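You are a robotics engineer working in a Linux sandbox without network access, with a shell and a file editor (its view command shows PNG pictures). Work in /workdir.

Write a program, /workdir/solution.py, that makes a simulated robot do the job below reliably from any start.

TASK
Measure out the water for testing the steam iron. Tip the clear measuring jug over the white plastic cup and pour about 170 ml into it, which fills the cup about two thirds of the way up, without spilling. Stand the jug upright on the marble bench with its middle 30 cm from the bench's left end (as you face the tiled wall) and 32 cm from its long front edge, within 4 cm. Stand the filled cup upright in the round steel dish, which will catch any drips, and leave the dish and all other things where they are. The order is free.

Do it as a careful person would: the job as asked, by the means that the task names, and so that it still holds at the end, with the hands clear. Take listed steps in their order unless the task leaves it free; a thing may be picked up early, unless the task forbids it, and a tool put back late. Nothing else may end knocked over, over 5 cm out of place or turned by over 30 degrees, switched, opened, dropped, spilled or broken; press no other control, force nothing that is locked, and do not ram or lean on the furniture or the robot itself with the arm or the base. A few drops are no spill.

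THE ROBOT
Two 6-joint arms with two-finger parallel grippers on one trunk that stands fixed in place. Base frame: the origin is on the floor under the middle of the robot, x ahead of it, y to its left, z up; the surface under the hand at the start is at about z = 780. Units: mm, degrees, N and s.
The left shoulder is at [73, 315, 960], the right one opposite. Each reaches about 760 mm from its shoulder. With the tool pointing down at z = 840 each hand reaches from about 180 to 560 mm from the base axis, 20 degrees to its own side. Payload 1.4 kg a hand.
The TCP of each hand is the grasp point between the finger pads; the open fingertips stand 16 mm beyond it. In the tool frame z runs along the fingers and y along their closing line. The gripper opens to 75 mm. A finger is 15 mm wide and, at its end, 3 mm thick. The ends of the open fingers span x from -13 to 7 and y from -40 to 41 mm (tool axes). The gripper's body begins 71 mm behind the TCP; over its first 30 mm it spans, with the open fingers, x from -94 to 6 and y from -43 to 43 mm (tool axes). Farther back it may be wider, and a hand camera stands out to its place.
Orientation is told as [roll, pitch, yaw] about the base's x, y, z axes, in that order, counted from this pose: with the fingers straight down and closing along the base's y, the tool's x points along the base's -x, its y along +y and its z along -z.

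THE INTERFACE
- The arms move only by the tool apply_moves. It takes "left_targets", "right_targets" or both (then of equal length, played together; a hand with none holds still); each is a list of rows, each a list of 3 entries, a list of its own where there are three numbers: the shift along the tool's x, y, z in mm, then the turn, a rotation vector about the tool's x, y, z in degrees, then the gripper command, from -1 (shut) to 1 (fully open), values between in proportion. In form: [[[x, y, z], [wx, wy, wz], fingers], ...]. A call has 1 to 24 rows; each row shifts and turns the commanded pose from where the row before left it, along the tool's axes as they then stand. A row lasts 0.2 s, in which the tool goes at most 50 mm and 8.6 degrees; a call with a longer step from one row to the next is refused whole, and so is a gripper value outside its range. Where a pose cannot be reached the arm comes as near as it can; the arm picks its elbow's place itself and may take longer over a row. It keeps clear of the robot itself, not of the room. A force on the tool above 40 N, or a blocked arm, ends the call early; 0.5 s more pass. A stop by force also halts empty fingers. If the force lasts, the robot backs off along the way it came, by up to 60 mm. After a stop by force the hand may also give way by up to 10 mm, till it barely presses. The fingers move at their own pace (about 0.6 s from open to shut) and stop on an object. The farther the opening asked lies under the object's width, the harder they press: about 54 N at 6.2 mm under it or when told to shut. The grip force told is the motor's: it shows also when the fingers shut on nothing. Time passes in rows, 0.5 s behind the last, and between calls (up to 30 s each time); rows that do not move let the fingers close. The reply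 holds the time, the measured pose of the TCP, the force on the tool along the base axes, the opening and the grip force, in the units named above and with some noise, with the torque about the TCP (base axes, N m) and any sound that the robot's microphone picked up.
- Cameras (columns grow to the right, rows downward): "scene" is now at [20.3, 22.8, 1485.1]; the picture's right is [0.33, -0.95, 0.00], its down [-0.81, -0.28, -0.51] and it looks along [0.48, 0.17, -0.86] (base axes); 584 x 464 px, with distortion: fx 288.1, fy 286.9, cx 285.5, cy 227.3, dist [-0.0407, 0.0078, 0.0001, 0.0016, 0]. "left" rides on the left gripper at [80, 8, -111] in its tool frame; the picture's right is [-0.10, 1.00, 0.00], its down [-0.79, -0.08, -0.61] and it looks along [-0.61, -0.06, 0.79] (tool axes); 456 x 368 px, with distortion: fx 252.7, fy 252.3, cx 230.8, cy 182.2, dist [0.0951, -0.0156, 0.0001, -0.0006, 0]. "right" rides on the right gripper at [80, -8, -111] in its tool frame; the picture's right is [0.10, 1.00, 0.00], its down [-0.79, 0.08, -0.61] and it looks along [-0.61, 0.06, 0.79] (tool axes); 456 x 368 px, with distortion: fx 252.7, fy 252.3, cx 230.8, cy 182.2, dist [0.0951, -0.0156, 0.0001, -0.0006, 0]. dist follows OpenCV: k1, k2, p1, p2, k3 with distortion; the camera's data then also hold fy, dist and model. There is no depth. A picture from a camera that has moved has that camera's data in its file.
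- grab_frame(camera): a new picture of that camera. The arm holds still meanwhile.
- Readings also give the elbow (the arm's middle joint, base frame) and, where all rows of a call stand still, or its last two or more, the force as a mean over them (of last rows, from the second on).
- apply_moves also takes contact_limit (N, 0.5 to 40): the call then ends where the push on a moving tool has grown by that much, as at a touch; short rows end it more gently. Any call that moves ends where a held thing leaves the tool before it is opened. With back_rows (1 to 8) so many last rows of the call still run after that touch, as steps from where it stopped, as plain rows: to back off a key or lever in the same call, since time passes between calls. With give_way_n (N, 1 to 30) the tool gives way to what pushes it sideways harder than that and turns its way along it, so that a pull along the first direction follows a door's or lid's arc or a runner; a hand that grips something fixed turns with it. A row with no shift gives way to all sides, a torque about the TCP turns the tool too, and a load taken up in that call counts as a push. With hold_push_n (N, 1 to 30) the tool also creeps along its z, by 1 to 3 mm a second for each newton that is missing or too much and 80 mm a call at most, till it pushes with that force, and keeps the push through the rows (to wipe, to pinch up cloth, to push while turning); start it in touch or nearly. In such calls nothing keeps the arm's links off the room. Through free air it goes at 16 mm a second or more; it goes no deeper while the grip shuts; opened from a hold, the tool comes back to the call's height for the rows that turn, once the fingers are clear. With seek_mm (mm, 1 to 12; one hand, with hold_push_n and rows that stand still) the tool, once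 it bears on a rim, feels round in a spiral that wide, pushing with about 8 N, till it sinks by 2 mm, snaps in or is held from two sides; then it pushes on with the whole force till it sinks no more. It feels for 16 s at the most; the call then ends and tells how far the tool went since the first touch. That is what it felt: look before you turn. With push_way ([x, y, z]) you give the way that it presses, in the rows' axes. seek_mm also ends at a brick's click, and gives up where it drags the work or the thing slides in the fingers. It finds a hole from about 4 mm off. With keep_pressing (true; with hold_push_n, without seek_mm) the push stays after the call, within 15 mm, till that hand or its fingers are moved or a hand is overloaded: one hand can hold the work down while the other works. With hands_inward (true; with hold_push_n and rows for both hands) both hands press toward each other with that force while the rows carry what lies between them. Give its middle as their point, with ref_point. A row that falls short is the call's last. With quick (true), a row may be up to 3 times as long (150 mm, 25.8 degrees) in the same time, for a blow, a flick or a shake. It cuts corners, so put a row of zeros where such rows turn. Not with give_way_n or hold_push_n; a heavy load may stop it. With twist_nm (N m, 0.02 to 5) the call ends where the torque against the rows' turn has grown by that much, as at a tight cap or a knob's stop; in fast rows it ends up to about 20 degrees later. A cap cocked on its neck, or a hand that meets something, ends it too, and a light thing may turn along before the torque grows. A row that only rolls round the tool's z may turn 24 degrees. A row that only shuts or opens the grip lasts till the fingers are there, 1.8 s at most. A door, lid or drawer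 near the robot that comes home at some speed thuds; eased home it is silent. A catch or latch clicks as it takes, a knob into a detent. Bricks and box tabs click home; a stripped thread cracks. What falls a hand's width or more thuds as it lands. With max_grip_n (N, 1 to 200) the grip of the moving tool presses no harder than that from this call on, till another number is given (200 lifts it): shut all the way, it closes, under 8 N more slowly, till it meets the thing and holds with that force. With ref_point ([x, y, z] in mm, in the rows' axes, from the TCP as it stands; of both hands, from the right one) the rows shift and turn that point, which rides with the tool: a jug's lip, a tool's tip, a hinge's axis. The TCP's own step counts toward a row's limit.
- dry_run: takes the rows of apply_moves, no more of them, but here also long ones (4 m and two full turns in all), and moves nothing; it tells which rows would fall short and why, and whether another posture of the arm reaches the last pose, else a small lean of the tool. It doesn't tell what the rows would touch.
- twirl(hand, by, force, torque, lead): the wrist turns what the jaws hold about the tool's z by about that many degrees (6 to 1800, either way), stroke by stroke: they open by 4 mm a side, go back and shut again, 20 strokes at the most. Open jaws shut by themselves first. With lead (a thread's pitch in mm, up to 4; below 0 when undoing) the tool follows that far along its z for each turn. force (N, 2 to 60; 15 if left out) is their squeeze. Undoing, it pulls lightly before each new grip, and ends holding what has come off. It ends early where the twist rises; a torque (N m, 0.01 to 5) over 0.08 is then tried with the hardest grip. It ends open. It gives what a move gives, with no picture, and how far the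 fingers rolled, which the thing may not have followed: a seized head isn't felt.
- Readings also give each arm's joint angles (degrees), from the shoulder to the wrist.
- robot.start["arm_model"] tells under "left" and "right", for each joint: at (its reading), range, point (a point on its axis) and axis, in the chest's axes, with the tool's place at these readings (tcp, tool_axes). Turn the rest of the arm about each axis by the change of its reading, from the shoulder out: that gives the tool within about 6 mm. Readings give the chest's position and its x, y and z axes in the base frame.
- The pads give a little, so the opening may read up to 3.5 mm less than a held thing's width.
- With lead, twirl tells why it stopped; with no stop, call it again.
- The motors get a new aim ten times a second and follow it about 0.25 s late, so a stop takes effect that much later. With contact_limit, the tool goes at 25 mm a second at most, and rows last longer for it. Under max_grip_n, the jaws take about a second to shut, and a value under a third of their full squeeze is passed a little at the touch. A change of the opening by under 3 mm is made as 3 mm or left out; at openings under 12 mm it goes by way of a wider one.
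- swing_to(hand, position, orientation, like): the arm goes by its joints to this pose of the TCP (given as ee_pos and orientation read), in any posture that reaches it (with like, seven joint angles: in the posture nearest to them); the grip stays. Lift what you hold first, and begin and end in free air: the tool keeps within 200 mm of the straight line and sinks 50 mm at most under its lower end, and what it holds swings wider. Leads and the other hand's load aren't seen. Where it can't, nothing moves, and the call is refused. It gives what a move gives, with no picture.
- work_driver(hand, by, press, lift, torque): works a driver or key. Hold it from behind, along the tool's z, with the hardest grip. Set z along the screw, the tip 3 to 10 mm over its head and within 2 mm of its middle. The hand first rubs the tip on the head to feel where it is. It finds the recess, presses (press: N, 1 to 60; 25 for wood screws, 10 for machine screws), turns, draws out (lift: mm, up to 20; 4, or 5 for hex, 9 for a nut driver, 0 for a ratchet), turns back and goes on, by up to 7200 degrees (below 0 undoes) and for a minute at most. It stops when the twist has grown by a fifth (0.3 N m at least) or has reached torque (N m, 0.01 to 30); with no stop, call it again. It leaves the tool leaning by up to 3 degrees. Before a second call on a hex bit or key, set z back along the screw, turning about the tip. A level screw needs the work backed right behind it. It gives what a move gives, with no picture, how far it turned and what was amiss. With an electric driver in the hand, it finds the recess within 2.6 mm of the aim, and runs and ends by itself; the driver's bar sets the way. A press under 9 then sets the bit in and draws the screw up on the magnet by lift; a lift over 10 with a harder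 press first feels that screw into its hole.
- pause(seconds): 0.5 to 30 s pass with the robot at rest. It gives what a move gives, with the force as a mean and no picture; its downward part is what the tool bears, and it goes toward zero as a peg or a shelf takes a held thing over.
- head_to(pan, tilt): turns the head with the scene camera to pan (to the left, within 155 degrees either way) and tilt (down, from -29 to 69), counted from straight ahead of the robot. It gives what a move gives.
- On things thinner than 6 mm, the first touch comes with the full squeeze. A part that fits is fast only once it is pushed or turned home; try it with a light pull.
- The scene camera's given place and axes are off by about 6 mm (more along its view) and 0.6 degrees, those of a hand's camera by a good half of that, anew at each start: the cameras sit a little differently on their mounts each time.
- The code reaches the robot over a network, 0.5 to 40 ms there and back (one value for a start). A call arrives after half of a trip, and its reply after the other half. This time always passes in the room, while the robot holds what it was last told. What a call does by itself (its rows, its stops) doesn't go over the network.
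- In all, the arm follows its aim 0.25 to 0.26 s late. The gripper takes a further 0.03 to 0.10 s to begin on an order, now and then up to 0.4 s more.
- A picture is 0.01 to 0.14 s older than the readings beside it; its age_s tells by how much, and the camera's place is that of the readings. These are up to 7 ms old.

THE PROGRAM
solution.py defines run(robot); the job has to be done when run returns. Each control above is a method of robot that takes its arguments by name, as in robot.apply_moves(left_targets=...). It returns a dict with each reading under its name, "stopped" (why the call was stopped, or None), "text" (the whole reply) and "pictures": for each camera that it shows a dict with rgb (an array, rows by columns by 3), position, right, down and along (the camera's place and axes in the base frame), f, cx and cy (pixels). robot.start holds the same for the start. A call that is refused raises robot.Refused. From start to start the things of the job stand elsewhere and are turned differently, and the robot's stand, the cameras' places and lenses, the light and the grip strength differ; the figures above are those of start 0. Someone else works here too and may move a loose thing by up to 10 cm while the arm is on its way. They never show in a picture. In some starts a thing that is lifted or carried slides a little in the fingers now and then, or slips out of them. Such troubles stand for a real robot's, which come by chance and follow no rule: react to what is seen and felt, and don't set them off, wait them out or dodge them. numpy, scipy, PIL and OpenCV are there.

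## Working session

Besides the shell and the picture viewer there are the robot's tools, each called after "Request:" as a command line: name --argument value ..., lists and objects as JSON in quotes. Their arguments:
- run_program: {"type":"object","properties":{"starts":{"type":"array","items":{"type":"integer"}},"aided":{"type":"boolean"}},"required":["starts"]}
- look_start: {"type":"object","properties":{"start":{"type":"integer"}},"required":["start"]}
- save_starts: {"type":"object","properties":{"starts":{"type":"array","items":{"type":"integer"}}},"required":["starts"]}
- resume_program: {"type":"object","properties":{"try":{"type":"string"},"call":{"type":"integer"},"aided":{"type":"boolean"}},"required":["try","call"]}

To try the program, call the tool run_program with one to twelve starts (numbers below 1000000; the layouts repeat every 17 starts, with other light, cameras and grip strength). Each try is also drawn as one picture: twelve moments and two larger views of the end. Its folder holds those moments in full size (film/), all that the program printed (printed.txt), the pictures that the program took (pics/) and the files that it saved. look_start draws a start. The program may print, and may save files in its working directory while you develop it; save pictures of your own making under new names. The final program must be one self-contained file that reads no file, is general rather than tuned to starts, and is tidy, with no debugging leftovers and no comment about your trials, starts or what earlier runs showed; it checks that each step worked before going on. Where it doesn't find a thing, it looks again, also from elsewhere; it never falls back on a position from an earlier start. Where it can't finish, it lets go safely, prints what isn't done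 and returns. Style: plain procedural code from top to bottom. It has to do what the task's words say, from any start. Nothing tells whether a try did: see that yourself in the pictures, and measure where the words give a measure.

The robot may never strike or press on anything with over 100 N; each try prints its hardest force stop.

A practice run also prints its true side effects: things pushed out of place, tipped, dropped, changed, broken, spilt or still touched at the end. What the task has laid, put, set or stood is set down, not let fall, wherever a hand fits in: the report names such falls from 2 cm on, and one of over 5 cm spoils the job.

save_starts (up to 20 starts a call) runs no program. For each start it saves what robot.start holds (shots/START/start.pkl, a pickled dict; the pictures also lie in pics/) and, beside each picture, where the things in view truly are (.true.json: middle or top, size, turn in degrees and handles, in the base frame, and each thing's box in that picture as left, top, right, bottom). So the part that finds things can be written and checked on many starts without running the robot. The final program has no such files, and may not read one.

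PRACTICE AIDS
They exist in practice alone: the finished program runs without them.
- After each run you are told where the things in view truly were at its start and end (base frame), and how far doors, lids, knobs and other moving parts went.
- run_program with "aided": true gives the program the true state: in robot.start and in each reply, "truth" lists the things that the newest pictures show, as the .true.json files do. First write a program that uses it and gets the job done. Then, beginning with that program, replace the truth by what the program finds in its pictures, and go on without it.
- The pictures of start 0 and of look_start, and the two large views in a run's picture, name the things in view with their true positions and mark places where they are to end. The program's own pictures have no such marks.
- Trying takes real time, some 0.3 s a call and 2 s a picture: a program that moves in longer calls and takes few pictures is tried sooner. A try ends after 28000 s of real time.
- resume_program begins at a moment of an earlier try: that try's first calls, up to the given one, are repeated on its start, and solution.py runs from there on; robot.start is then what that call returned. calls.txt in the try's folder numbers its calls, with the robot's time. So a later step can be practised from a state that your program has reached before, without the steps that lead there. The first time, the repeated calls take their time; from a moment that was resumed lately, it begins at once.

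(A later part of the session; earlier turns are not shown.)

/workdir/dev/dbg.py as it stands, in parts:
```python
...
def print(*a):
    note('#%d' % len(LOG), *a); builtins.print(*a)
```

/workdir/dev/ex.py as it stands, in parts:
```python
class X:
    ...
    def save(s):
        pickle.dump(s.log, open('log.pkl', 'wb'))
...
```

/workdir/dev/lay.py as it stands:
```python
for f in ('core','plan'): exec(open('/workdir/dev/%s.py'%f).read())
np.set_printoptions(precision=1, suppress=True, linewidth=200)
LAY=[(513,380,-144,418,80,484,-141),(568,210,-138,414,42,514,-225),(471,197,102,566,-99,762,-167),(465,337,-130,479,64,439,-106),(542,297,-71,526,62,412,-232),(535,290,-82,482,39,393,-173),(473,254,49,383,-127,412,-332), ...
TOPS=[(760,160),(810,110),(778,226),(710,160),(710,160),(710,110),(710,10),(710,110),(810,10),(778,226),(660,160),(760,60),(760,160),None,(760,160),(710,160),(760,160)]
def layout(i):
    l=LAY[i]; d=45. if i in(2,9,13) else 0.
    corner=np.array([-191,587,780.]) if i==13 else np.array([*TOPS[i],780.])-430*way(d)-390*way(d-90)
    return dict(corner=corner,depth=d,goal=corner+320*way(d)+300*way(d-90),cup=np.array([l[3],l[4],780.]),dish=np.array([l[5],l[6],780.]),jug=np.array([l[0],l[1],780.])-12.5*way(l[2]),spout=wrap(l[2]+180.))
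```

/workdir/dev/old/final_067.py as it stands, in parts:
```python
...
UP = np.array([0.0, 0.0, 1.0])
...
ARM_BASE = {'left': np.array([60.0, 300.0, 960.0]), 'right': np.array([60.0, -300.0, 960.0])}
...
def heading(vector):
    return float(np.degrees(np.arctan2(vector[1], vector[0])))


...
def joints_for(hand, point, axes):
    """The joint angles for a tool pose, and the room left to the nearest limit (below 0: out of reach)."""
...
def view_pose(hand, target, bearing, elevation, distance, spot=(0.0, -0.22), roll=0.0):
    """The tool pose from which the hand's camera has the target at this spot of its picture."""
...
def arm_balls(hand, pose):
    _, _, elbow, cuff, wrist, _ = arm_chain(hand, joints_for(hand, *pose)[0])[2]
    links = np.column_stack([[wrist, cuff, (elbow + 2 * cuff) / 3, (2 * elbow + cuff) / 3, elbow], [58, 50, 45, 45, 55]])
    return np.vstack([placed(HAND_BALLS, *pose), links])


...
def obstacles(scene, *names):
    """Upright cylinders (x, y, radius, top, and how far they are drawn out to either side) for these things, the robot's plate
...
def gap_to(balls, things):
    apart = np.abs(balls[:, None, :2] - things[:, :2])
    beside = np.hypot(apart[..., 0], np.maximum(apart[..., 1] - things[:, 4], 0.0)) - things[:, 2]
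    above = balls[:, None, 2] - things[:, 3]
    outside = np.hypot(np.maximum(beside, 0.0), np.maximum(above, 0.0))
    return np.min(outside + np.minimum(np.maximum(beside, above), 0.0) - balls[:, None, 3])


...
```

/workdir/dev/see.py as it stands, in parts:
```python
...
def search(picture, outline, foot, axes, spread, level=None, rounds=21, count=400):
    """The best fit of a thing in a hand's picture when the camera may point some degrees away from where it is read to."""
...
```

View /tmp/lv.png

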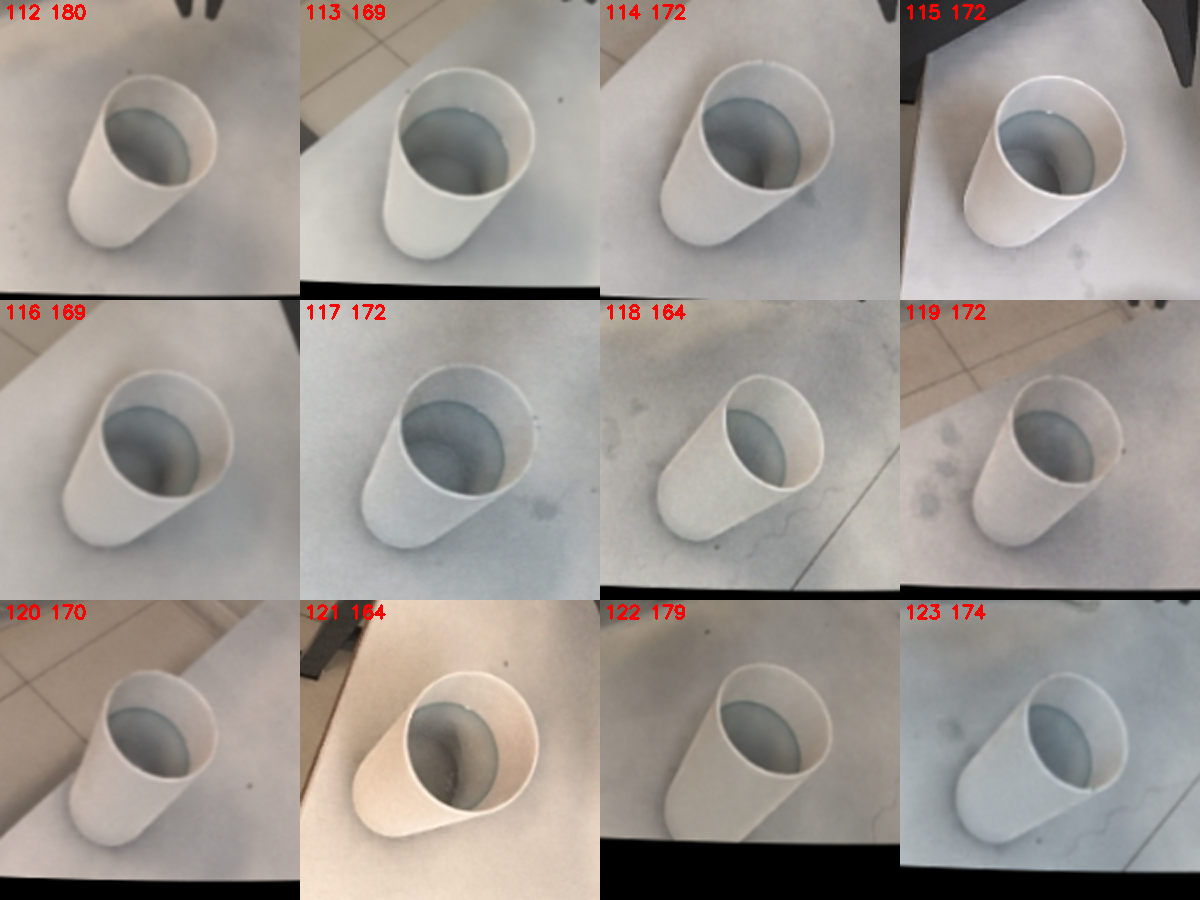

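```bash
cd /workdir; python - <<'E'
import glob, json, numpy as np, cv2
from PIL import Image
fs = sorted(glob.glob('runs/068_start119/pics/*_right.json'))
print([f[-14:-11] for f in fs])
ims=[]
for f in fs[1:9]:
    im=np.array(Image.open(f[:-5]+'.png').convert('RGB'))[::-1,::-1].copy(); im=cv2.resize(im,(342,276)); cv2.putText(im,f[-14:-11],(4,18),0,0.6,(255,0,0),2); ims.append(im)
Image.fromarray(np.vstack([np.hstack(ims[i:i+4]) for i in range(0,8,4)])).save('/tmp/m.png')
E
sed -n 40,75p runs/068_start119/calls.txt | tr '\n' ';'; echo; grep -c . runs/068_start122/calls.txt; grep head_to runs/068_start122/calls.txt | tr '\n' ';'
```

```text
['000', '029', '052', '055', '058', '120', '143', '145', '147', '149', '152', '154', '156', '158', '160', '162', '164', '166', '168', '170', '173', '175', '177', '179', '181', '185', '225', '229', '231']
40 78.0 s swing_to;41 78.8 s swing_to;42 78.8 s grab_frame;43 80.8 s swing_to;44 80.8 s grab_frame;45 81.9 s swing_to;46 83.0 s pause;47 83.1 s grab_frame;48 83.9 s swing_to;49 84.7 s swing_to;50 85.4 s swing_to;51 90.9 s apply_moves;52 95.4 s apply_moves;53 95.4 s grab_frame;54 97.6 s swing_to;55 98.4 s swing_to;56 99.1 s swing_to;57 99.9 s swing_to;58 100.7 s swing_to;59 101.5 s swing_to;60 102.3 s swing_to;61 103.1 s swing_to;62 103.8 s swing_to;63 104.6 s swing_to;64 105.4 s swing_to;65 106.2 s swing_to;66 106.9 s swing_to;67 107.7 s swing_to;68 108.5 s swing_to;69 109.2 s swing_to;70 110.0 s swing_to;71 110.7 s swing_to;72 111.5 s swing_to;73 112.2 s swing_to;74 113.0 s swing_to;75 113.7 s swing_to;
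167
5 14.0 s head_to;108 135.5 s head_to;137 185.1 s head_to;166 238.7 s head_to;
```

View /workdir/runs/068_start122/film.png

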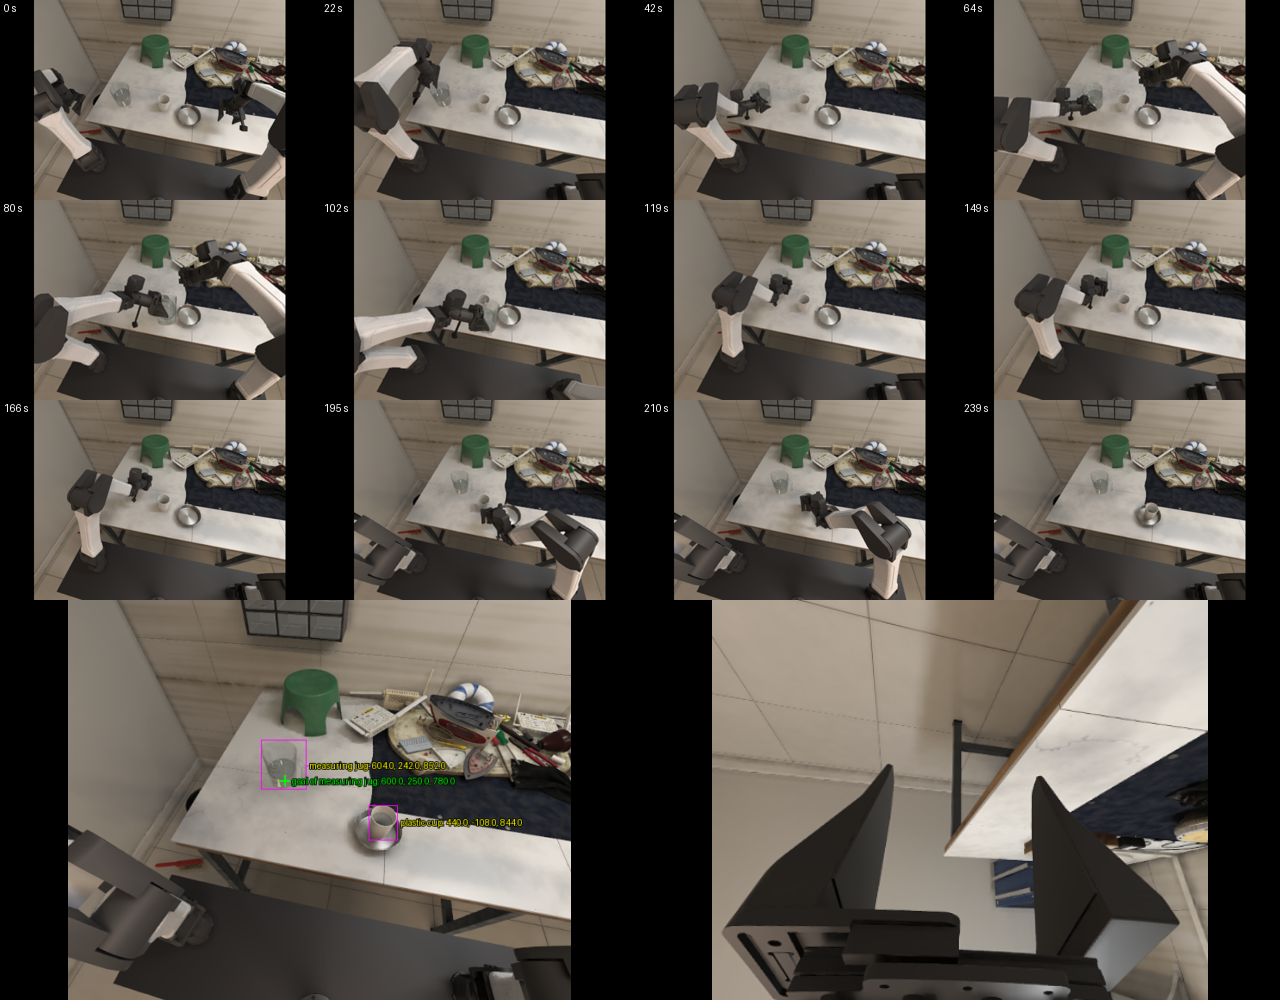

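```bash
cd /workdir/runs; for s in 10 27 44 61 78; do for d in 0[56]*_start$s; do [ -f $d/dbg.txt ] && { echo "$d: $(grep 'jug off' $d/dbg.txt | tail -1)"; }; done; done; echo; ls 068_start112/pics | grep -E "png" | tail -12 | tr '\n' ' '; ls 068_start122/pics | grep -E "png" | tail -22 | tr '\n' ' '
```

```text
057_start27: jug off [1.5 5.7 0. ] cup off [-11.    0.6  14. ]
059_start44: jug off [ 6.8 10.6  0. ] cup off [-17.7   4.   14. ]
060_start44: jug off [5.9 3.3 0. ] cup off [-12.7  -4.5  14. ]
064_start61: jug off [3. 0. 0.] cup off [-6.6  4.4 14. ]
065_start78: jug off [-0.4  1.2  0. ] cup off [-11.1   1.1  14. ]

095_right.png 097_right.png 102_right.png 106_scene.png 136_scene.png 141_right.png 143_right.png 145_right.png 151_scene.png 153_scene.png 156_scene.png 168_scene.png 079_right.png 081_right.png 083_right.png 085_right.png 088_right.png 090_right.png 092_right.png 097_right.png 101_scene.png 129_scene.png 131_left.png 136_left.png 139_left.png 148_scene.png 163_scene.png 168_right.png 170_right.png 172_right.png 177_scene.png 179_scene.png 183_scene.png 195_scene.png 
```

Request:
run_program --starts '[124,125,126,127,128,129,130,131,132,133,134,135]'

```text
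start 124: the program ran to its end; ended at 249 s after 169 calls; force stops 0; side effects: none; picture: runs/069_start124/film.png
truly, at the start (base frame, mm): measuring jug middle [535.0, 290.0, 852.0], turned -82.0 degrees; plastic cup middle [482.0, 39.0, 830.0], turned 11.0 degrees; marble bench top top [710.0, 110.0, 780.0], turned -90.0 degrees; screw dish top [393.0, -173.0, 794.0], turned -89.0 degrees; steel parts dish middle [393.0, -173.0, 801.0], turned -89.0 degrees
truly, at the end (base frame, mm): measuring jug middle [603.0, 199.0, 852.0], turned -125.0 degrees; plastic cup middle [393.0, -172.0, 844.0], turned 39.0 degrees; marble bench top top [710.0, 110.0, 780.0], turned -90.0 degrees
truly, parts that move: large fibre router front antenna turns from 4 (shut) to 95 (open) degrees: 4.4 at the start, 4.4 to 4.4 on the way, 4.4 at the end
A step did not work: the cup has slid in the fingers

start 125: the program ran to its end; ended at 190 s after 134 calls; force stops 0; side effects: none; picture: runs/069_start125/film.png
truly, at the start (base frame, mm): measuring jug middle [473.0, 254.0, 852.0], turned 49.0 degrees; plastic cup middle [383.0, -127.0, 830.0], turned -160.0 degrees; marble bench top top [710.0, 10.0, 780.0], turned -90.0 degrees; screw dish top [412.0, -332.0, 794.0], turned -83.0 degrees; steel parts dish middle [412.0, -332.0, 801.0], turned -83.0 degrees
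truly, at the end (base frame, mm): measuring jug middle [612.0, 102.0, 852.0], turned 73.0 degrees; plastic cup middle [414.0, -328.0, 844.0], turned 99.0 degrees; marble bench top top [710.0, 10.0, 780.0], turned -90.0 degrees; steel parts dish middle [412.0, -332.0, 801.0], turned -83.0 degrees
truly, parts that move: large fibre router front antenna turns from 4 (shut) to 95 (open) degrees: 4.4 at the start, 4.4 to 4.4 on the way, 4.4 at the end; bit case lid turns from 0 (shut) to 165 (open) degrees: -0 at the start, -0 to -0 on the way, -0 at the end

start 126: the program ran to its end; ended at 437 s after 240 calls; force stops 0; side effects: none; picture: runs/069_start126/film.png
truly, at the start (base frame, mm): measuring jug middle [514.0, 200.0, 852.0], turned -80.0 degrees; plastic cup middle [469.0, 2.0, 830.0], turned 72.0 degrees; marble bench top top [710.0, 110.0, 780.0], turned -90.0 degrees; screw dish top [442.0, -240.0, 794.0], turned 147.0 degrees; steel parts dish middle [442.0, -240.0, 801.0], turned 147.0 degrees
truly, at the end (base frame, mm): measuring jug middle [593.0, 202.0, 852.0], turned -94.0 degrees; plastic cup middle [445.0, -244.0, 844.0], turned 64.0 degrees; marble bench top top [710.0, 110.0, 780.0], turned -90.0 degrees; screw dish top [442.0, -240.0, 794.0], turned 147.0 degrees
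truly, parts that move: large fibre router front antenna turns from 4 (shut) to 95 (open) degrees: 4.4 at the start, 4.4 to 4.4 on the way, 4.4 at the end; bit case lid turns from 0 (shut) to 165 (open) degrees: -0 at the start, -0 to -0 on the way, -0 at the end
A step did not work: the left hand does not see clearly what it is to take
A step did not work: the left hand does not see clearly what it is to take
A step did not work: the left hand does not see clearly what it is to take
A step did not work: the left hand does not see clearly what it is to take
A step did not work: the left hand does not see clearly what it is to take
A step did not work: the left hand does not see clearly what it is to take
A step did not work: the left hand does not see clearly what it is to take

start 127: the program ran to its end; ended at 253 s after 172 calls; force stops 0; side effects: none; picture: runs/069_start127/film.png
truly, at the start (base frame, mm): measuring jug middle [527.0, 253.0, 852.0], turned 99.0 degrees; plastic cup middle [451.0, -69.0, 830.0], turned -98.0 degrees; marble bench top top [810.0, 10.0, 780.0], turned -90.0 degrees; screw dish top [444.0, -238.0, 794.0], turned -10.0 degrees; steel parts dish middle [444.0, -238.0, 801.0], turned -10.0 degrees
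truly, at the end (base frame, mm): measuring jug middle [701.0, 106.0, 852.0], turned 77.0 degrees; plastic cup middle [452.0, -229.0, 844.0], turned -85.0 degrees; marble bench top top [810.0, 10.0, 780.0], turned -90.0 degrees; screw dish top [444.0, -238.0, 794.0], turned -10.0 degrees
truly, parts that move: large fibre router front antenna turns from 4 (shut) to 95 (open) degrees: 4.4 at the start, 4.4 to 4.4 on the way, 4.4 at the end
A step did not work: the left hand lost its hold

start 128: the program ran to its end; ended at 207 s after 141 calls; force stops 0; side effects: none; picture: runs/069_start128/film.png
truly, at the start (base frame, mm): measuring jug middle [574.0, 79.0, 852.0], turned 118.0 degrees; plastic cup middle [578.0, -133.0, 830.0], turned -106.0 degrees; marble bench top top [778.0, 226.0, 780.0], turned -45.0 degrees; screw dish top [744.0, -231.0, 794.0], turned -96.0 degrees; steel parts dish middle [744.0, -231.0, 801.0], turned -96.0 degrees
truly, at the end (base frame, mm): measuring jug middle [646.0, 215.0, 852.0], turned 87.0 degrees; plastic cup middle [738.0, -225.0, 844.0], turned -113.0 degrees; marble bench top top [778.0, 226.0, 780.0], turned -45.0 degrees
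truly, parts that move: large fibre router front antenna turns from 4 (shut) to 95 (open) degrees: 4.4 at the start, 4.4 to 4.4 on the way, 4.4 at the end

start 129: the program ran to its end; ended at 222 s after 145 calls; force stops 0; side effects: none; picture: runs/069_start129/film.png
truly, at the start (base frame, mm): measuring jug middle [453.0, 272.0, 852.0], turned -94.0 degrees; plastic cup middle [415.0, 98.0, 830.0], turned 126.0 degrees; marble bench top top [660.0, 160.0, 780.0], turned -90.0 degrees; screw dish top [364.0, -211.0, 794.0], turned 2.0 degrees; steel parts dish middle [364.0, -211.0, 801.0], turned 2.0 degrees; iron heel cover middle [792.0, -393.0, 813.0], turned -112.0 degrees; iron soleplate middle [763.0, -485.0, 815.0], turned 147.0 degrees; bit case lid middle [829.0, -250.0, 819.0], turned to -0.0 degrees (shut 0.0, open 165.0); screwdriver bit case middle [826.0, -242.0, 810.0], turned -63.0 degrees
truly, at the end (base frame, mm): measuring jug middle [546.0, 234.0, 852.0], turned -140.0 degrees; plastic cup middle [353.0, -207.0, 844.0], turned 149.0 degrees; marble bench top top [660.0, 160.0, 780.0], turned -90.0 degrees; steel parts dish middle [364.0, -211.0, 801.0], turned 2.0 degrees
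truly, parts that move: bit case lid turns from 0 (shut) to 165 (open) degrees: -0 at the start, -0 to -0 on the way, -0 at the end; large fibre router front antenna turns from 4 (shut) to 95 (open) degrees: 4.4 at the start, 4.4 to 4.4 on the way, 4.4 at the end

start 130: the program ran to its end; ended at 203 s after 145 calls; force stops 0; side effects: none; picture: runs/069_start130/film.png
truly, at the start (base frame, mm): measuring jug middle [422.0, 161.0, 852.0], turned -162.0 degrees; plastic cup middle [415.0, -47.0, 830.0], turned 115.0 degrees; marble bench top top [760.0, 60.0, 780.0], turned -90.0 degrees; screw dish top [509.0, -297.0, 794.0], turned -166.0 degrees; steel parts dish middle [509.0, -297.0, 801.0], turned -166.0 degrees
truly, at the end (base frame, mm): measuring jug middle [667.0, 137.0, 852.0], turned -116.0 degrees; plastic cup middle [512.0, -305.0, 844.0], turned 78.0 degrees; marble bench top top [760.0, 60.0, 780.0], turned -90.0 degrees; screw dish top [509.0, -297.0, 794.0], turned -166.0 degrees
truly, parts that move: large fibre router front antenna turns from 4 (shut) to 95 (open) degrees: 4.4 at the start, 4.4 to 4.4 on the way, 4.4 at the end; bit case lid turns from 0 (shut) to 165 (open) degrees: -0 at the start, -0 to -0 on the way, -0 at the end

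start 131: the program ran to its end; ended at 116 s after 72 calls; force stops 0; side effects: none; picture: runs/069_start131/film.png
truly, at the start (base frame, mm): measuring jug middle [512.0, 399.0, 852.0], turned 133.0 degrees; plastic cup middle [427.0, 83.0, 830.0], turned 139.0 degrees; marble bench top top [760.0, 160.0, 780.0], turned -90.0 degrees; screw dish top [434.0, -165.0, 794.0], turned -87.0 degrees; steel parts dish middle [434.0, -165.0, 801.0], turned -87.0 degrees
truly, at the end (base frame, mm): measuring jug middle [686.0, 262.0, 852.0], turned 101.0 degrees; plastic cup middle [427.0, 83.0, 830.0], turned 139.0 degrees; marble bench top top [760.0, 160.0, 780.0], turned -90.0 degrees; screw dish top [434.0, -165.0, 794.0], turned -87.0 degrees
truly, parts that move: large fibre router front antenna turns from 4 (shut) to 95 (open) degrees: 4.4 at the start, 4.4 to 4.4 on the way, 4.4 at the end
A step did not work: the jug has slid in the fingers
A step did not work: the left hand finds no place to look from
A step did not work: the left hand finds no place to look from
A step did not work: the left hand finds no place to look from
A step did not work: the left hand finds no place to look from
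A step did not work: the left hand finds no place to look from
A step did not work: the left hand finds no place to look from
A step did not work: the left hand finds no place to look from
A step did not work: the left hand finds no place to look from
A step did not work: the left hand finds no place to look from
Not done: the cup is not filled
Not done: the jug does not stand at its place
Not done: the cup does not stand in the dish

start 132: the program ran to its end; ended at 332 s after 211 calls; force stops 0; side effects: none; picture: runs/069_start132/film.png
truly, at the start (base frame, mm): measuring jug middle [127.0, 587.0, 852.0], turned 131.0 degrees; plastic cup middle [277.0, 202.0, 830.0], turned -39.0 degrees; screw dish top [456.0, 149.0, 794.0], turned -81.0 degrees; steel parts dish middle [456.0, 149.0, 801.0], turned -81.0 degrees
truly, at the end (base frame, mm): measuring jug middle [243.0, 607.0, 852.0], turned 124.0 degrees; plastic cup middle [449.0, 149.0, 844.0], turned -75.0 degrees; marble bench top top [389.0, 615.0, 780.0], turned -45.0 degrees
truly, parts that move: large fibre router front antenna turns from 4 (shut) to 95 (open) degrees: 4.4 at the start, 4.4 to 4.4 on the way, 4.4 at the end; bit case lid turns from 0 (shut) to 165 (open) degrees: -0 at the start, -0 to -0 on the way, -0 at the end; large fibre router back antenna turns from 18 (shut) to 95 (open) degrees: 17.7 at the start, 17.7 to 17.7 on the way, 17.7 at the end
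A step did not work: the jug has slid in the fingers

start 133: the program ran to its end; ended at 195 s after 140 calls; force stops 0; side effects: none; picture: runs/069_start133/film.png
truly, at the start (base frame, mm): measuring jug middle [532.0, 253.0, 852.0], turned 37.0 degrees; plastic cup middle [430.0, 71.0, 830.0], turned -112.0 degrees; marble bench top top [760.0, 160.0, 780.0], turned -90.0 degrees; screw dish top [406.0, -160.0, 794.0], turned 63.0 degrees; steel parts dish middle [406.0, -160.0, 801.0], turned 63.0 degrees
truly, at the end (base frame, mm): measuring jug middle [649.0, 264.0, 852.0], turned 95.0 degrees; plastic cup middle [404.0, -166.0, 844.0], turned -104.0 degrees; marble bench top top [760.0, 160.0, 780.0], turned -90.0 degrees
truly, parts that move: large fibre router front antenna turns from 4 (shut) to 95 (open) degrees: 4.4 at the start, 4.4 to 4.4 on the way, 4.4 at the end

start 134: the program ran to its end; ended at 198 s after 148 calls; force stops 0; side effects: none; picture: runs/069_start134/film.png
truly, at the start (base frame, mm): measuring jug middle [428.0, 267.0, 852.0], turned 118.0 degrees; plastic cup middle [473.0, -24.0, 830.0], turned 48.0 degrees; marble bench top top [710.0, 160.0, 780.0], turned -90.0 degrees; screw dish top [430.0, -216.0, 794.0], turned -20.0 degrees; steel parts dish middle [430.0, -216.0, 801.0], turned -20.0 degrees; iron heel cover middle [842.0, -393.0, 813.0], turned -112.0 degrees
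truly, at the end (base frame, mm): measuring jug middle [599.0, 256.0, 852.0], turned 92.0 degrees; plastic cup middle [431.0, -218.0, 844.0], turned 57.0 degrees; marble bench top top [710.0, 160.0, 780.0], turned -90.0 degrees
truly, parts that move: large fibre router front antenna turns from 4 (shut) to 95 (open) degrees: 4.4 at the start, 4.4 to 4.4 on the way, 4.4 at the end; bit case lid turns from 0 (shut) to 165 (open) degrees: -0 at the start, -0 to -0 on the way, -0 at the end

start 135: the program ran to its end; ended at 222 s after 146 calls; force stops 0; side effects: none; picture: runs/069_start135/film.png
truly, at the start (base frame, mm): measuring jug middle [600.0, 232.0, 852.0], turned -157.0 degrees; plastic cup middle [582.0, 80.0, 830.0], turned 141.0 degrees; marble bench top top [760.0, 160.0, 780.0], turned -90.0 degrees; screw dish top [465.0, -233.0, 794.0], turned -99.0 degrees; steel parts dish middle [465.0, -233.0, 801.0], turned -99.0 degrees
truly, at the end (base frame, mm): measuring jug middle [650.0, 235.0, 852.0], turned -124.0 degrees; plastic cup middle [465.0, -238.0, 844.0], turned 135.0 degrees; marble bench top top [760.0, 160.0, 780.0], turned -90.0 degrees
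truly, parts that move: large fibre router front antenna turns from 4 (shut) to 95 (open) degrees: 4.4 at the start, 4.4 to 4.4 on the way, 4.4 at the end; bit case lid turns from 0 (shut) to 165 (open) degrees: -0 at the start, -0 to -0 on the way, -0 at the end
```

```bash
cd /workdir/dev; python lv.py 069 2>&1 | tail -14; python - <<'E'
import sys; sys.path.insert(0,'old')
from final_067 import *
scene = {'corner': np.array([330.,550,780]), 'depth': 0.0, 'jug': np.array([689.,248,780]), 'cup': np.array([427.,83,780]), 'dish': np.array([434.,-165,780]), 'spout': -79.0}
for jx in (650, 670, 690, 710, 730):
  scene['jug'][0] = jx
  target = scene['jug']+80*UP; rows=[]
  for off, elevation, distance in itertools.product(range(-40, 41, 10), (44, 52, 60), (250, 290, 330)):
    pose = view_pose('left', target, heading(target - ARM_BASE['left']) + off, elevation, distance, (0.0, -0.42))
    room, gap = joints_for('left', *pose)[1], gap_to(arm_balls('left', pose), obstacles(scene, 'cup', 'dish', 'jug'))
    rows.append((round(room), round(gap), off, elevation, distance, pose[0].round(), joints_for('left', *pose)[0].round()))
  print(jx); [print('  ', r) for r in sorted(rows, key=lambda r: -r[0])[:3]]
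E
```

```text
069_start124 pic 098_right fit 0.72 level 65.5 mm vol 167 ml
069_start125 pic 091_right fit 0.72 level 65.0 mm vol 165 ml
069_start126 pic 210_right fit 0.70 level 68.0 mm vol 175 ml
069_start127 pic 138_right fit 0.67 level 67.5 mm vol 174 ml
069_start128 pic 091_right fit 0.69 level 65.5 mm vol 167 ml
069_start129 pic 104_right fit 0.70 level 69.0 mm vol 179 ml
069_start130 pic 094_right fit 0.73 level 69.5 mm vol 180 ml
Traceback (most recent call last):
  File "/workdir/dev/lv.py", line 15, in <module>
    k = [g for g in groups if len(g) > 3][-1][-1]
        ~~~~~~~~~~~~~~~~~~~~~~~~~~~~~~~~~^^^^
IndexError: list index out of range
650
   (17, 101, 0, 44, 330, array([ 539.,  253., 1035.]), array([-6., 30., 56., 63.,  2., -1.]))
   (16, 101, -10, 44, 330, array([ 541.,  272., 1035.]), array([-2., 31., 55., 63., -5., 10.]))
   (14, 65, 0, 44, 290, array([ 567.,  250., 1008.]), array([-6., 37., 51., 60.,  2., -1.]))
670
   (9, 101, -10, 44, 330, array([ 561.,  272., 1035.]), array([-2., 38., 43., 68., -5., 10.]))
   (9, 101, 0, 44, 330, array([ 559.,  253., 1035.]), array([-6., 37., 45., 67.,  2., -1.]))
   (6, 65, 0, 44, 290, array([ 587.,  250., 1008.]), array([-6., 45., 38., 66.,  2., -1.]))
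690
   (-3, 101, 0, 44, 330, array([ 579.,  252., 1035.]), array([-6., 48., 25., 76.,  2., -1.]))
   (-7, 101, -10, 44, 330, array([ 581.,  272., 1035.]), array([-2., 50., 21., 78., -5., 10.]))
   (-14, 65, -30, 44, 290, array([ 619.,  291., 1008.]), array([  2.,  59.,  14.,  81., -17.,  32.]))
710
   (-14, 101, -20, 44, 330, array([ 607.,  290., 1035.]), array([  1.,  56.,  14.,  81., -12.,  22.]))
   (-14, 65, -10, 44, 290, array([ 629.,  264., 1008.]), array([-3., 59., 14., 76., -5., 10.]))
   (-14, 101, -10, 44, 330, array([ 601.,  271., 1035.]), array([-2., 55., 14., 80., -5., 10.]))
730
   (-15, 101, 0, 44, 330, array([ 619.,  252., 1035.]), array([-5., 56., 14., 79.,  2., -1.]))
   (-16, 101, -10, 44, 330, array([ 621.,  271., 1035.]), array([-2., 56., 14., 79., -5., 10.]))
   (-18, 101, 10, 44, 330, array([ 620.,  232., 1035.]), array([ -8.,  57.,  14.,  80.,   9., -12.]))
```

View /workdir/runs/069_start131/film.png

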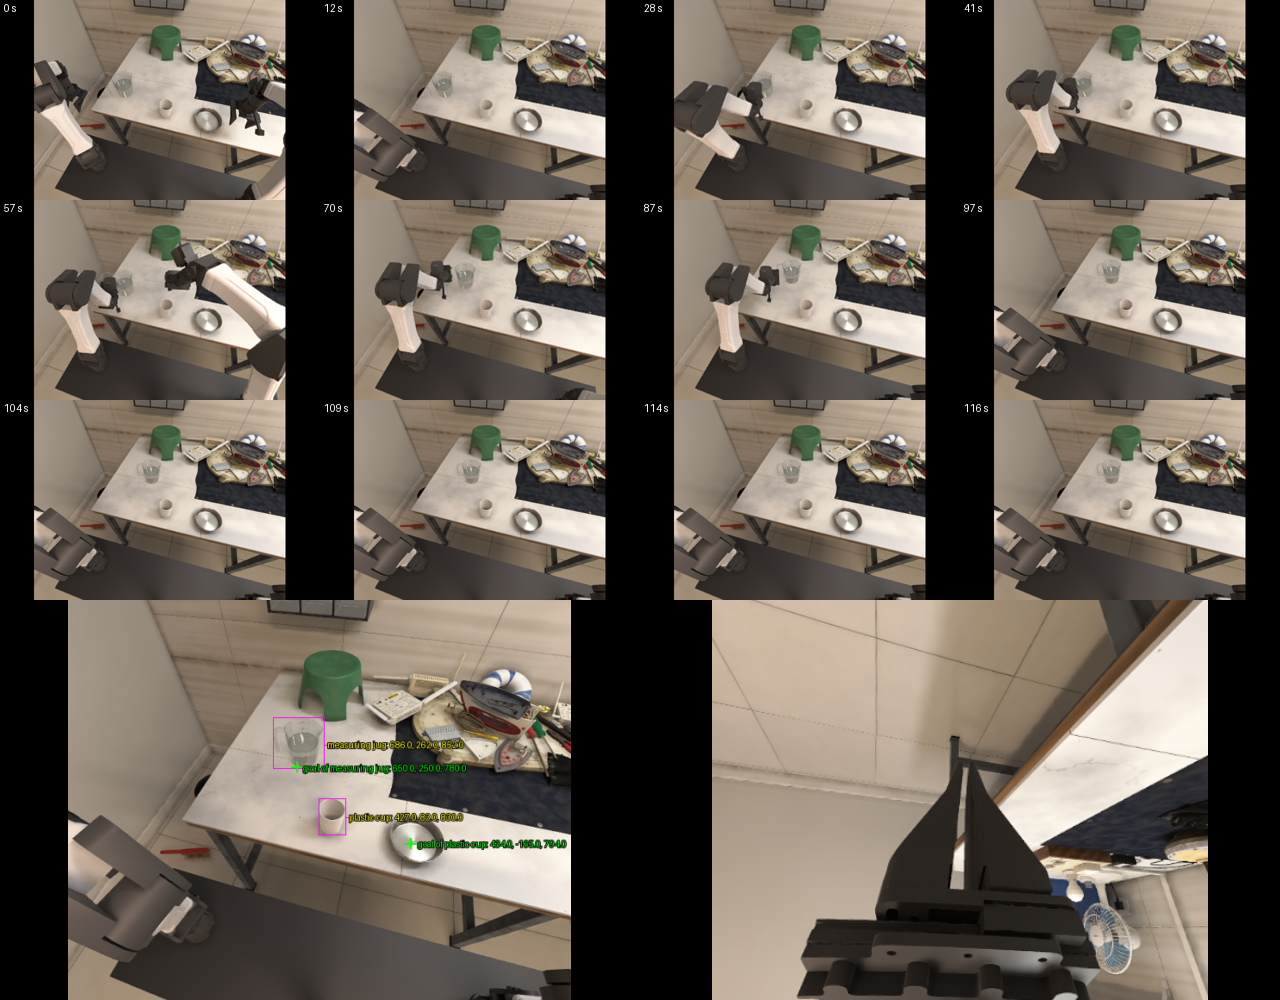

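```bash
cd /workdir; python - <<'E'
import glob, json, numpy as np, cv2
from PIL import Image
fs = sorted(glob.glob('runs/069_start126/pics/*_left.json'))
print([(f[-13:-10], [round(v) for v in json.load(open(f))['position']]) for f in fs])
ims=[]
for f in fs[1:4]+fs[-3:]:
    im=np.array(Image.open(f[:-5]+'.png').convert('RGB'))[::-1,::-1].copy(); cv2.putText(im,f[-13:-10],(4,18),0,0.6,(255,0,0),2); ims.append(im)
Image.fromarray(np.vstack([np.hstack(ims[i:i+3]) for i in range(0,6,3)])).save('/tmp/m.png')
E
cat dev/marg.py | head -40; cat dev/vis0.py | head -30
```

```text
[('000', [226, 308, 994]), ('012', [345, 253, 1089]), ('017', [331, 88, 819]), ('030', [347, 251, 1085]), ('035', [331, 89, 818]), ('048', [346, 250, 1088]), ('053', [330, 87, 818]), ('065', [346, 220, 1088]), ('070', [333, 88, 818]), ('081', [346, 251, 1088]), ('087', [331, 89, 819]), ('098', [373, 246, 1054]), ('103', [332, 90, 817]), ('105', [355, 97, 818]), ('116', [350, 252, 1087]), ('121', [332, 89, 818]), ('131', [348, 251, 1088]), ('136', [331, 89, 819]), ('139', [357, 88, 818])]
exec(open('/workdir/dev/vis.py').read())
for i in range(17):
    S = layout(i)
    o=[]
    for side in (1, -1):
        pose = holding((S['jug'], S['spout'], 0.0), side, 0.0)
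        poses = [pose, drawn_back(pose, 60.0)]
        room = min(joints_for('left', *pose)[1] for pose in poses)
        gap = gap_to(np.vstack([arm_balls('left', pose) for pose in poses]), obstacles(S, 'cup', 'dish'))
        o.append((room + min(gap, 20.0), round(room), round(gap), side))
    pose = plan_look('left', S['jug'] + 80*UP, S)
    lean, take, put = plan_cup(S)
    S2 = dict(S); st = plan_stand(S, max(o)[3], 5.5); S2['jug'], S2['spout'] = st[:2]
    lean, take, put = plan_cup(S2); c=[]
    for foot, toward, others in ((S['cup'], take, ('jug','dish')), (S['dish'] + 14*UP, put, ('jug',))):
        poses = [cup_pose(foot + rise * UP, toward, lean, back) for back, rise in ((0, 0), (0, 80), (70, 0), (70, 60))]
        c.append((round(min(joints_for('right', *pose)[1] for pose in poses)), round(gap_to(np.vstack([arm_balls('right', pose) for pose in poses]), obstacles(S2, *others)))))
    print(i, 'jug', S['jug'][:2].round(), 'cup', S['cup'][:2].round(), 'dish', S['dish'][:2].round(), 'goal', S['goal'][:2].round(), 'side', max(o)[1:], 'look', round(joints_for('left', *pose)[1]), round(gap_to(arm_balls('left', pose), obstacles(S, 'cup', 'dish', 'jug'))), 'cup', lean, c)
    st_=cup_pose(S['cup'],take,lean); en=cup_pose(S['dish'],put,lean); b=beside_dish(st_,en,S2)
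    hh=min(HANDS, key=lambda hand: flat(S['cup'] - ARM_BASE[hand])); pl=plan_look(hh, S['cup']+100*UP, S2)
    print('     low leg %.0f high leg %.0f'%(flat(b[0]-st_[0]), flat(b[0]-en[0])), 'room on way', round(min(joints_for('right',*raised(p,h))[1] for p in line(st_,en,20) for h in (0,94))), 'gap to jug', round(min(gap_to(np.vstack([arm_balls('right',p), [[*(p[0]),40]]]),obstacles(S2,'jug')) for p in line(st_,en,20))), 'look', hh, round(joints_for(hh,*pl)[1]))
exec(open('/workdir/dev/lay.py').read()); import pickle, glob, sys
def logs(pat):
    return [(f.split('/')[-2], pickle.load(open(f,'rb'))) for f in sorted(glob.glob('/workdir/runs/%s/log.pkl'%pat))]
def get(log, cam, tag): return next((e for e in log if e['cam']==cam and e['tag']==tag), None)
def tile(ims, cols, f='/tmp/m.png'):
    ims=[i if i.ndim==3 else np.dstack([i]*3) for i in ims]
    H=max(i.shape[0] for i in ims); W=max(i.shape[1] for i in ims)
    ims=[np.pad(np.clip(i,0,255).astype(np.uint8),((0,H-i.shape[0]),(0,W-i.shape[1]),(0,0))) for i in ims]
    while len(ims)%cols: ims.append(ims[0]*0)
    cv2.imwrite(f,np.vstack([np.hstack(ims[i:i+cols]) for i in range(0,len(ims),cols)])[...,::-1])
```

View /tmp/m.png

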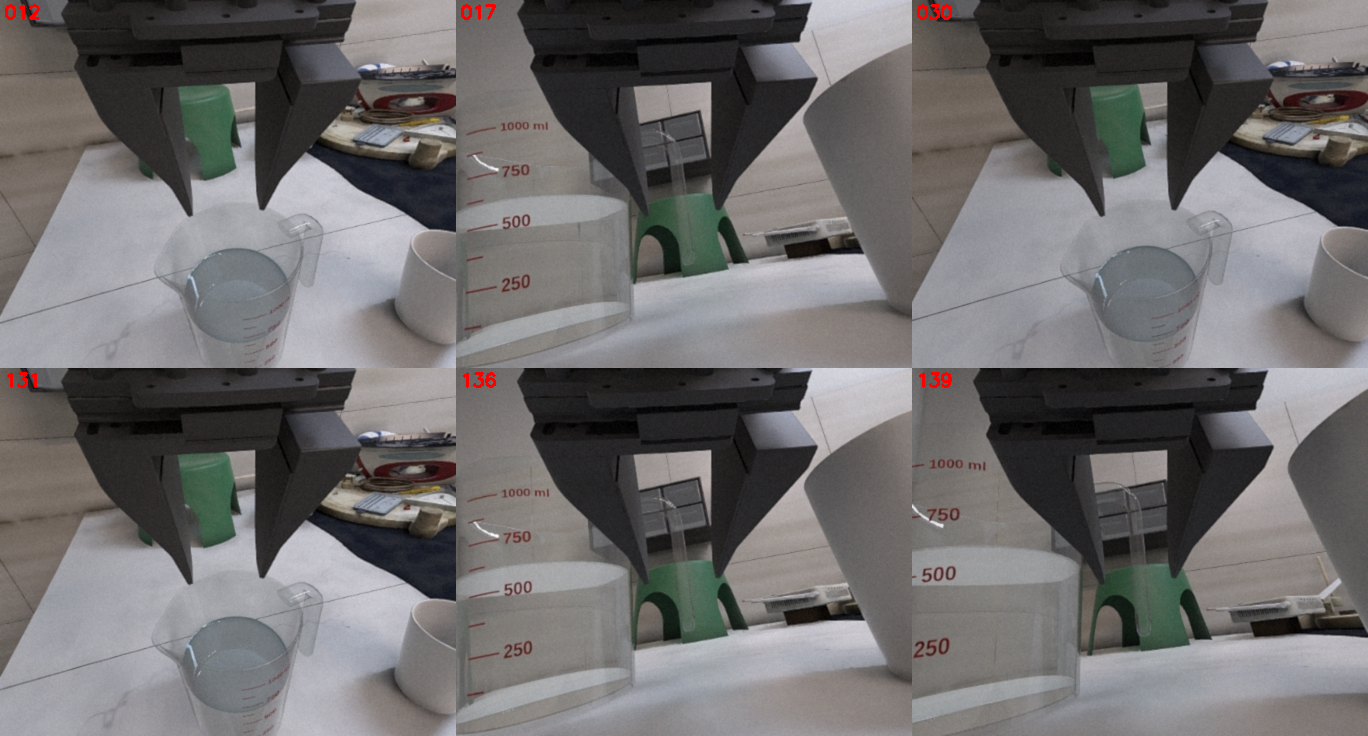

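```bash
cd /workdir/runs; python - <<'E'
import glob, re, collections
rows = collections.defaultdict(list)
for f in sorted(glob.glob('0[56]*/dbg.txt')):
    s = int(f.split('start')[1].split('/')[0]); L = open(f).read().splitlines()
    over = False
    for l in L:
        if 'over ' in l and re.search(r'over 0\.', l): over = True
        m = re.search(r'close ([\d.]+) ([\d.]+)', l)
        if m and over:
            rows[s % 17].append('%s:%s' % (int(float(m.group(1))), m.group(2)[1:]))
            if float(m.group(1)) == 42: over = False
for k in sorted(rows): print(k, ' '.join(rows[k]))
E
cat /workdir/dev/lay.py
```

```text
0 80:.58 42:.47 80:.51 42:.4 80:.62 42:.55 80:.55 42:.5 80:.57 42:.45 80:.4 42:.41
1 80:.57 42:.48 80:.53 42:.47 80:.51 42:.53
2 72:.56 42:.55 72:.55 42:.52 72:.61 42:.57 72:.62 42:.59 72:.66 42:.56 72:.59 42:.55 72:.63 42:.57
3 80:.53 42:.35 80:.57 42:.48 80:.57 42:.6 80:.57 42:.5
4 80:.48 42:.48 80:.48 42:.42 80:.53 42:.48 80:.54 42:.46 80:.58 42:.49 80:.49 42:.45 80:.51 42:.45 80:.49 42:.43 80:.46 42:.42 80:.44 42:.39
5 80:.56 42:.49 80:.42 42:.35 80:.43 42:.41 80:.51 42:.46 80:.43 42:.35 80:.54 42:.48
6 80:.57 42:.57 80:.58 42:.56 80:.59 42:.58
7 80:.41 42:.45 80:.41 42:.46 80:.53 42:.43
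8 80:.51 42:.58 80:.56 42:.6 80:.56 42:.51 80:.54 42:.51
9 80:.56 42:.54 80:.62 42:.59 80:.62 42:.65 80:.58 42:.64 80:.61 42:.62 80:.58 42:.53
10 80:.47 42:.42 80:.55 42:.49 80:.54 42:.55 80:.53 42:.41 80:.59 42:.46
11 80:.62 42:.46 80:.61 42:.46 80:.53 42:.39 80:.53 42:.42
12 80:.54 42:.58 80:.62 42:.64 80:.51 42:.5 80:.55 42:.6
13 80:.51 42:.53 80:.47 42:.55 80:.48 42:.5 80:.56 42:.53 80:.5 42:.55 80:.5 42:.52 80:.56 42:.5 80:.45 42:.48 80:.46 42:.5
14 80:.57 42:.57 80:.59 42:.58 80:.56 42:.57 80:.57 42:.56
15 58:.58 42:.58 58:.41 42:.59 58:.47 42:.54 58:.52 42:.55 58:.5 42:.51 58:.5 42:.56
16 80:.49 42:.4 80:.5 42:.4 80:.6 42:.58 80:.56 42:.57 80:.59 42:.48 80:.6 42:.45
for f in ('core','plan'): exec(open('/workdir/dev/%s.py'%f).read())
np.set_printoptions(precision=1, suppress=True, linewidth=200)
LAY=[(513,380,-144,418,80,484,-141),(568,210,-138,414,42,514,-225),(471,197,102,566,-99,762,-167),(465,337,-130,479,64,439,-106),(542,297,-71,526,62,412,-232),(535,290,-82,482,39,393,-173),(473,254,49,383,-127,412,-332),(514,200,-80,469,2,442,-240),(527,253,99,451,-69,444,-238),(574,79,118,578,-133,744,-231),(453,272,-94,415,98,364,-211),(422,161,-162,415,-47,509,-297),(512,399,133,427,83,434,-165),(127,587,131,277,202,456,149),(532,253,37,430,71,406,-160),(428,267,118,473,-24,430,-216),(600,232,-157,582,80,465,-233)]
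TOPS=[(760,160),(810,110),(778,226),(710,160),(710,160),(710,110),(710,10),(710,110),(810,10),(778,226),(660,160),(760,60),(760,160),None,(760,160),(710,160),(760,160)]
def layout(i):
    l=LAY[i]; d=45. if i in(2,9,13) else 0.
    corner=np.array([-191,587,780.]) if i==13 else np.array([*TOPS[i],780.])-430*way(d)-390*way(d-90)
    return dict(corner=corner,depth=d,goal=corner+320*way(d)+300*way(d-90),cup=np.array([l[3],l[4],780.]),dish=np.array([l[5],l[6],780.]),jug=np.array([l[0],l[1],780.])-12.5*way(l[2]),spout=wrap(l[2]+180.))
```

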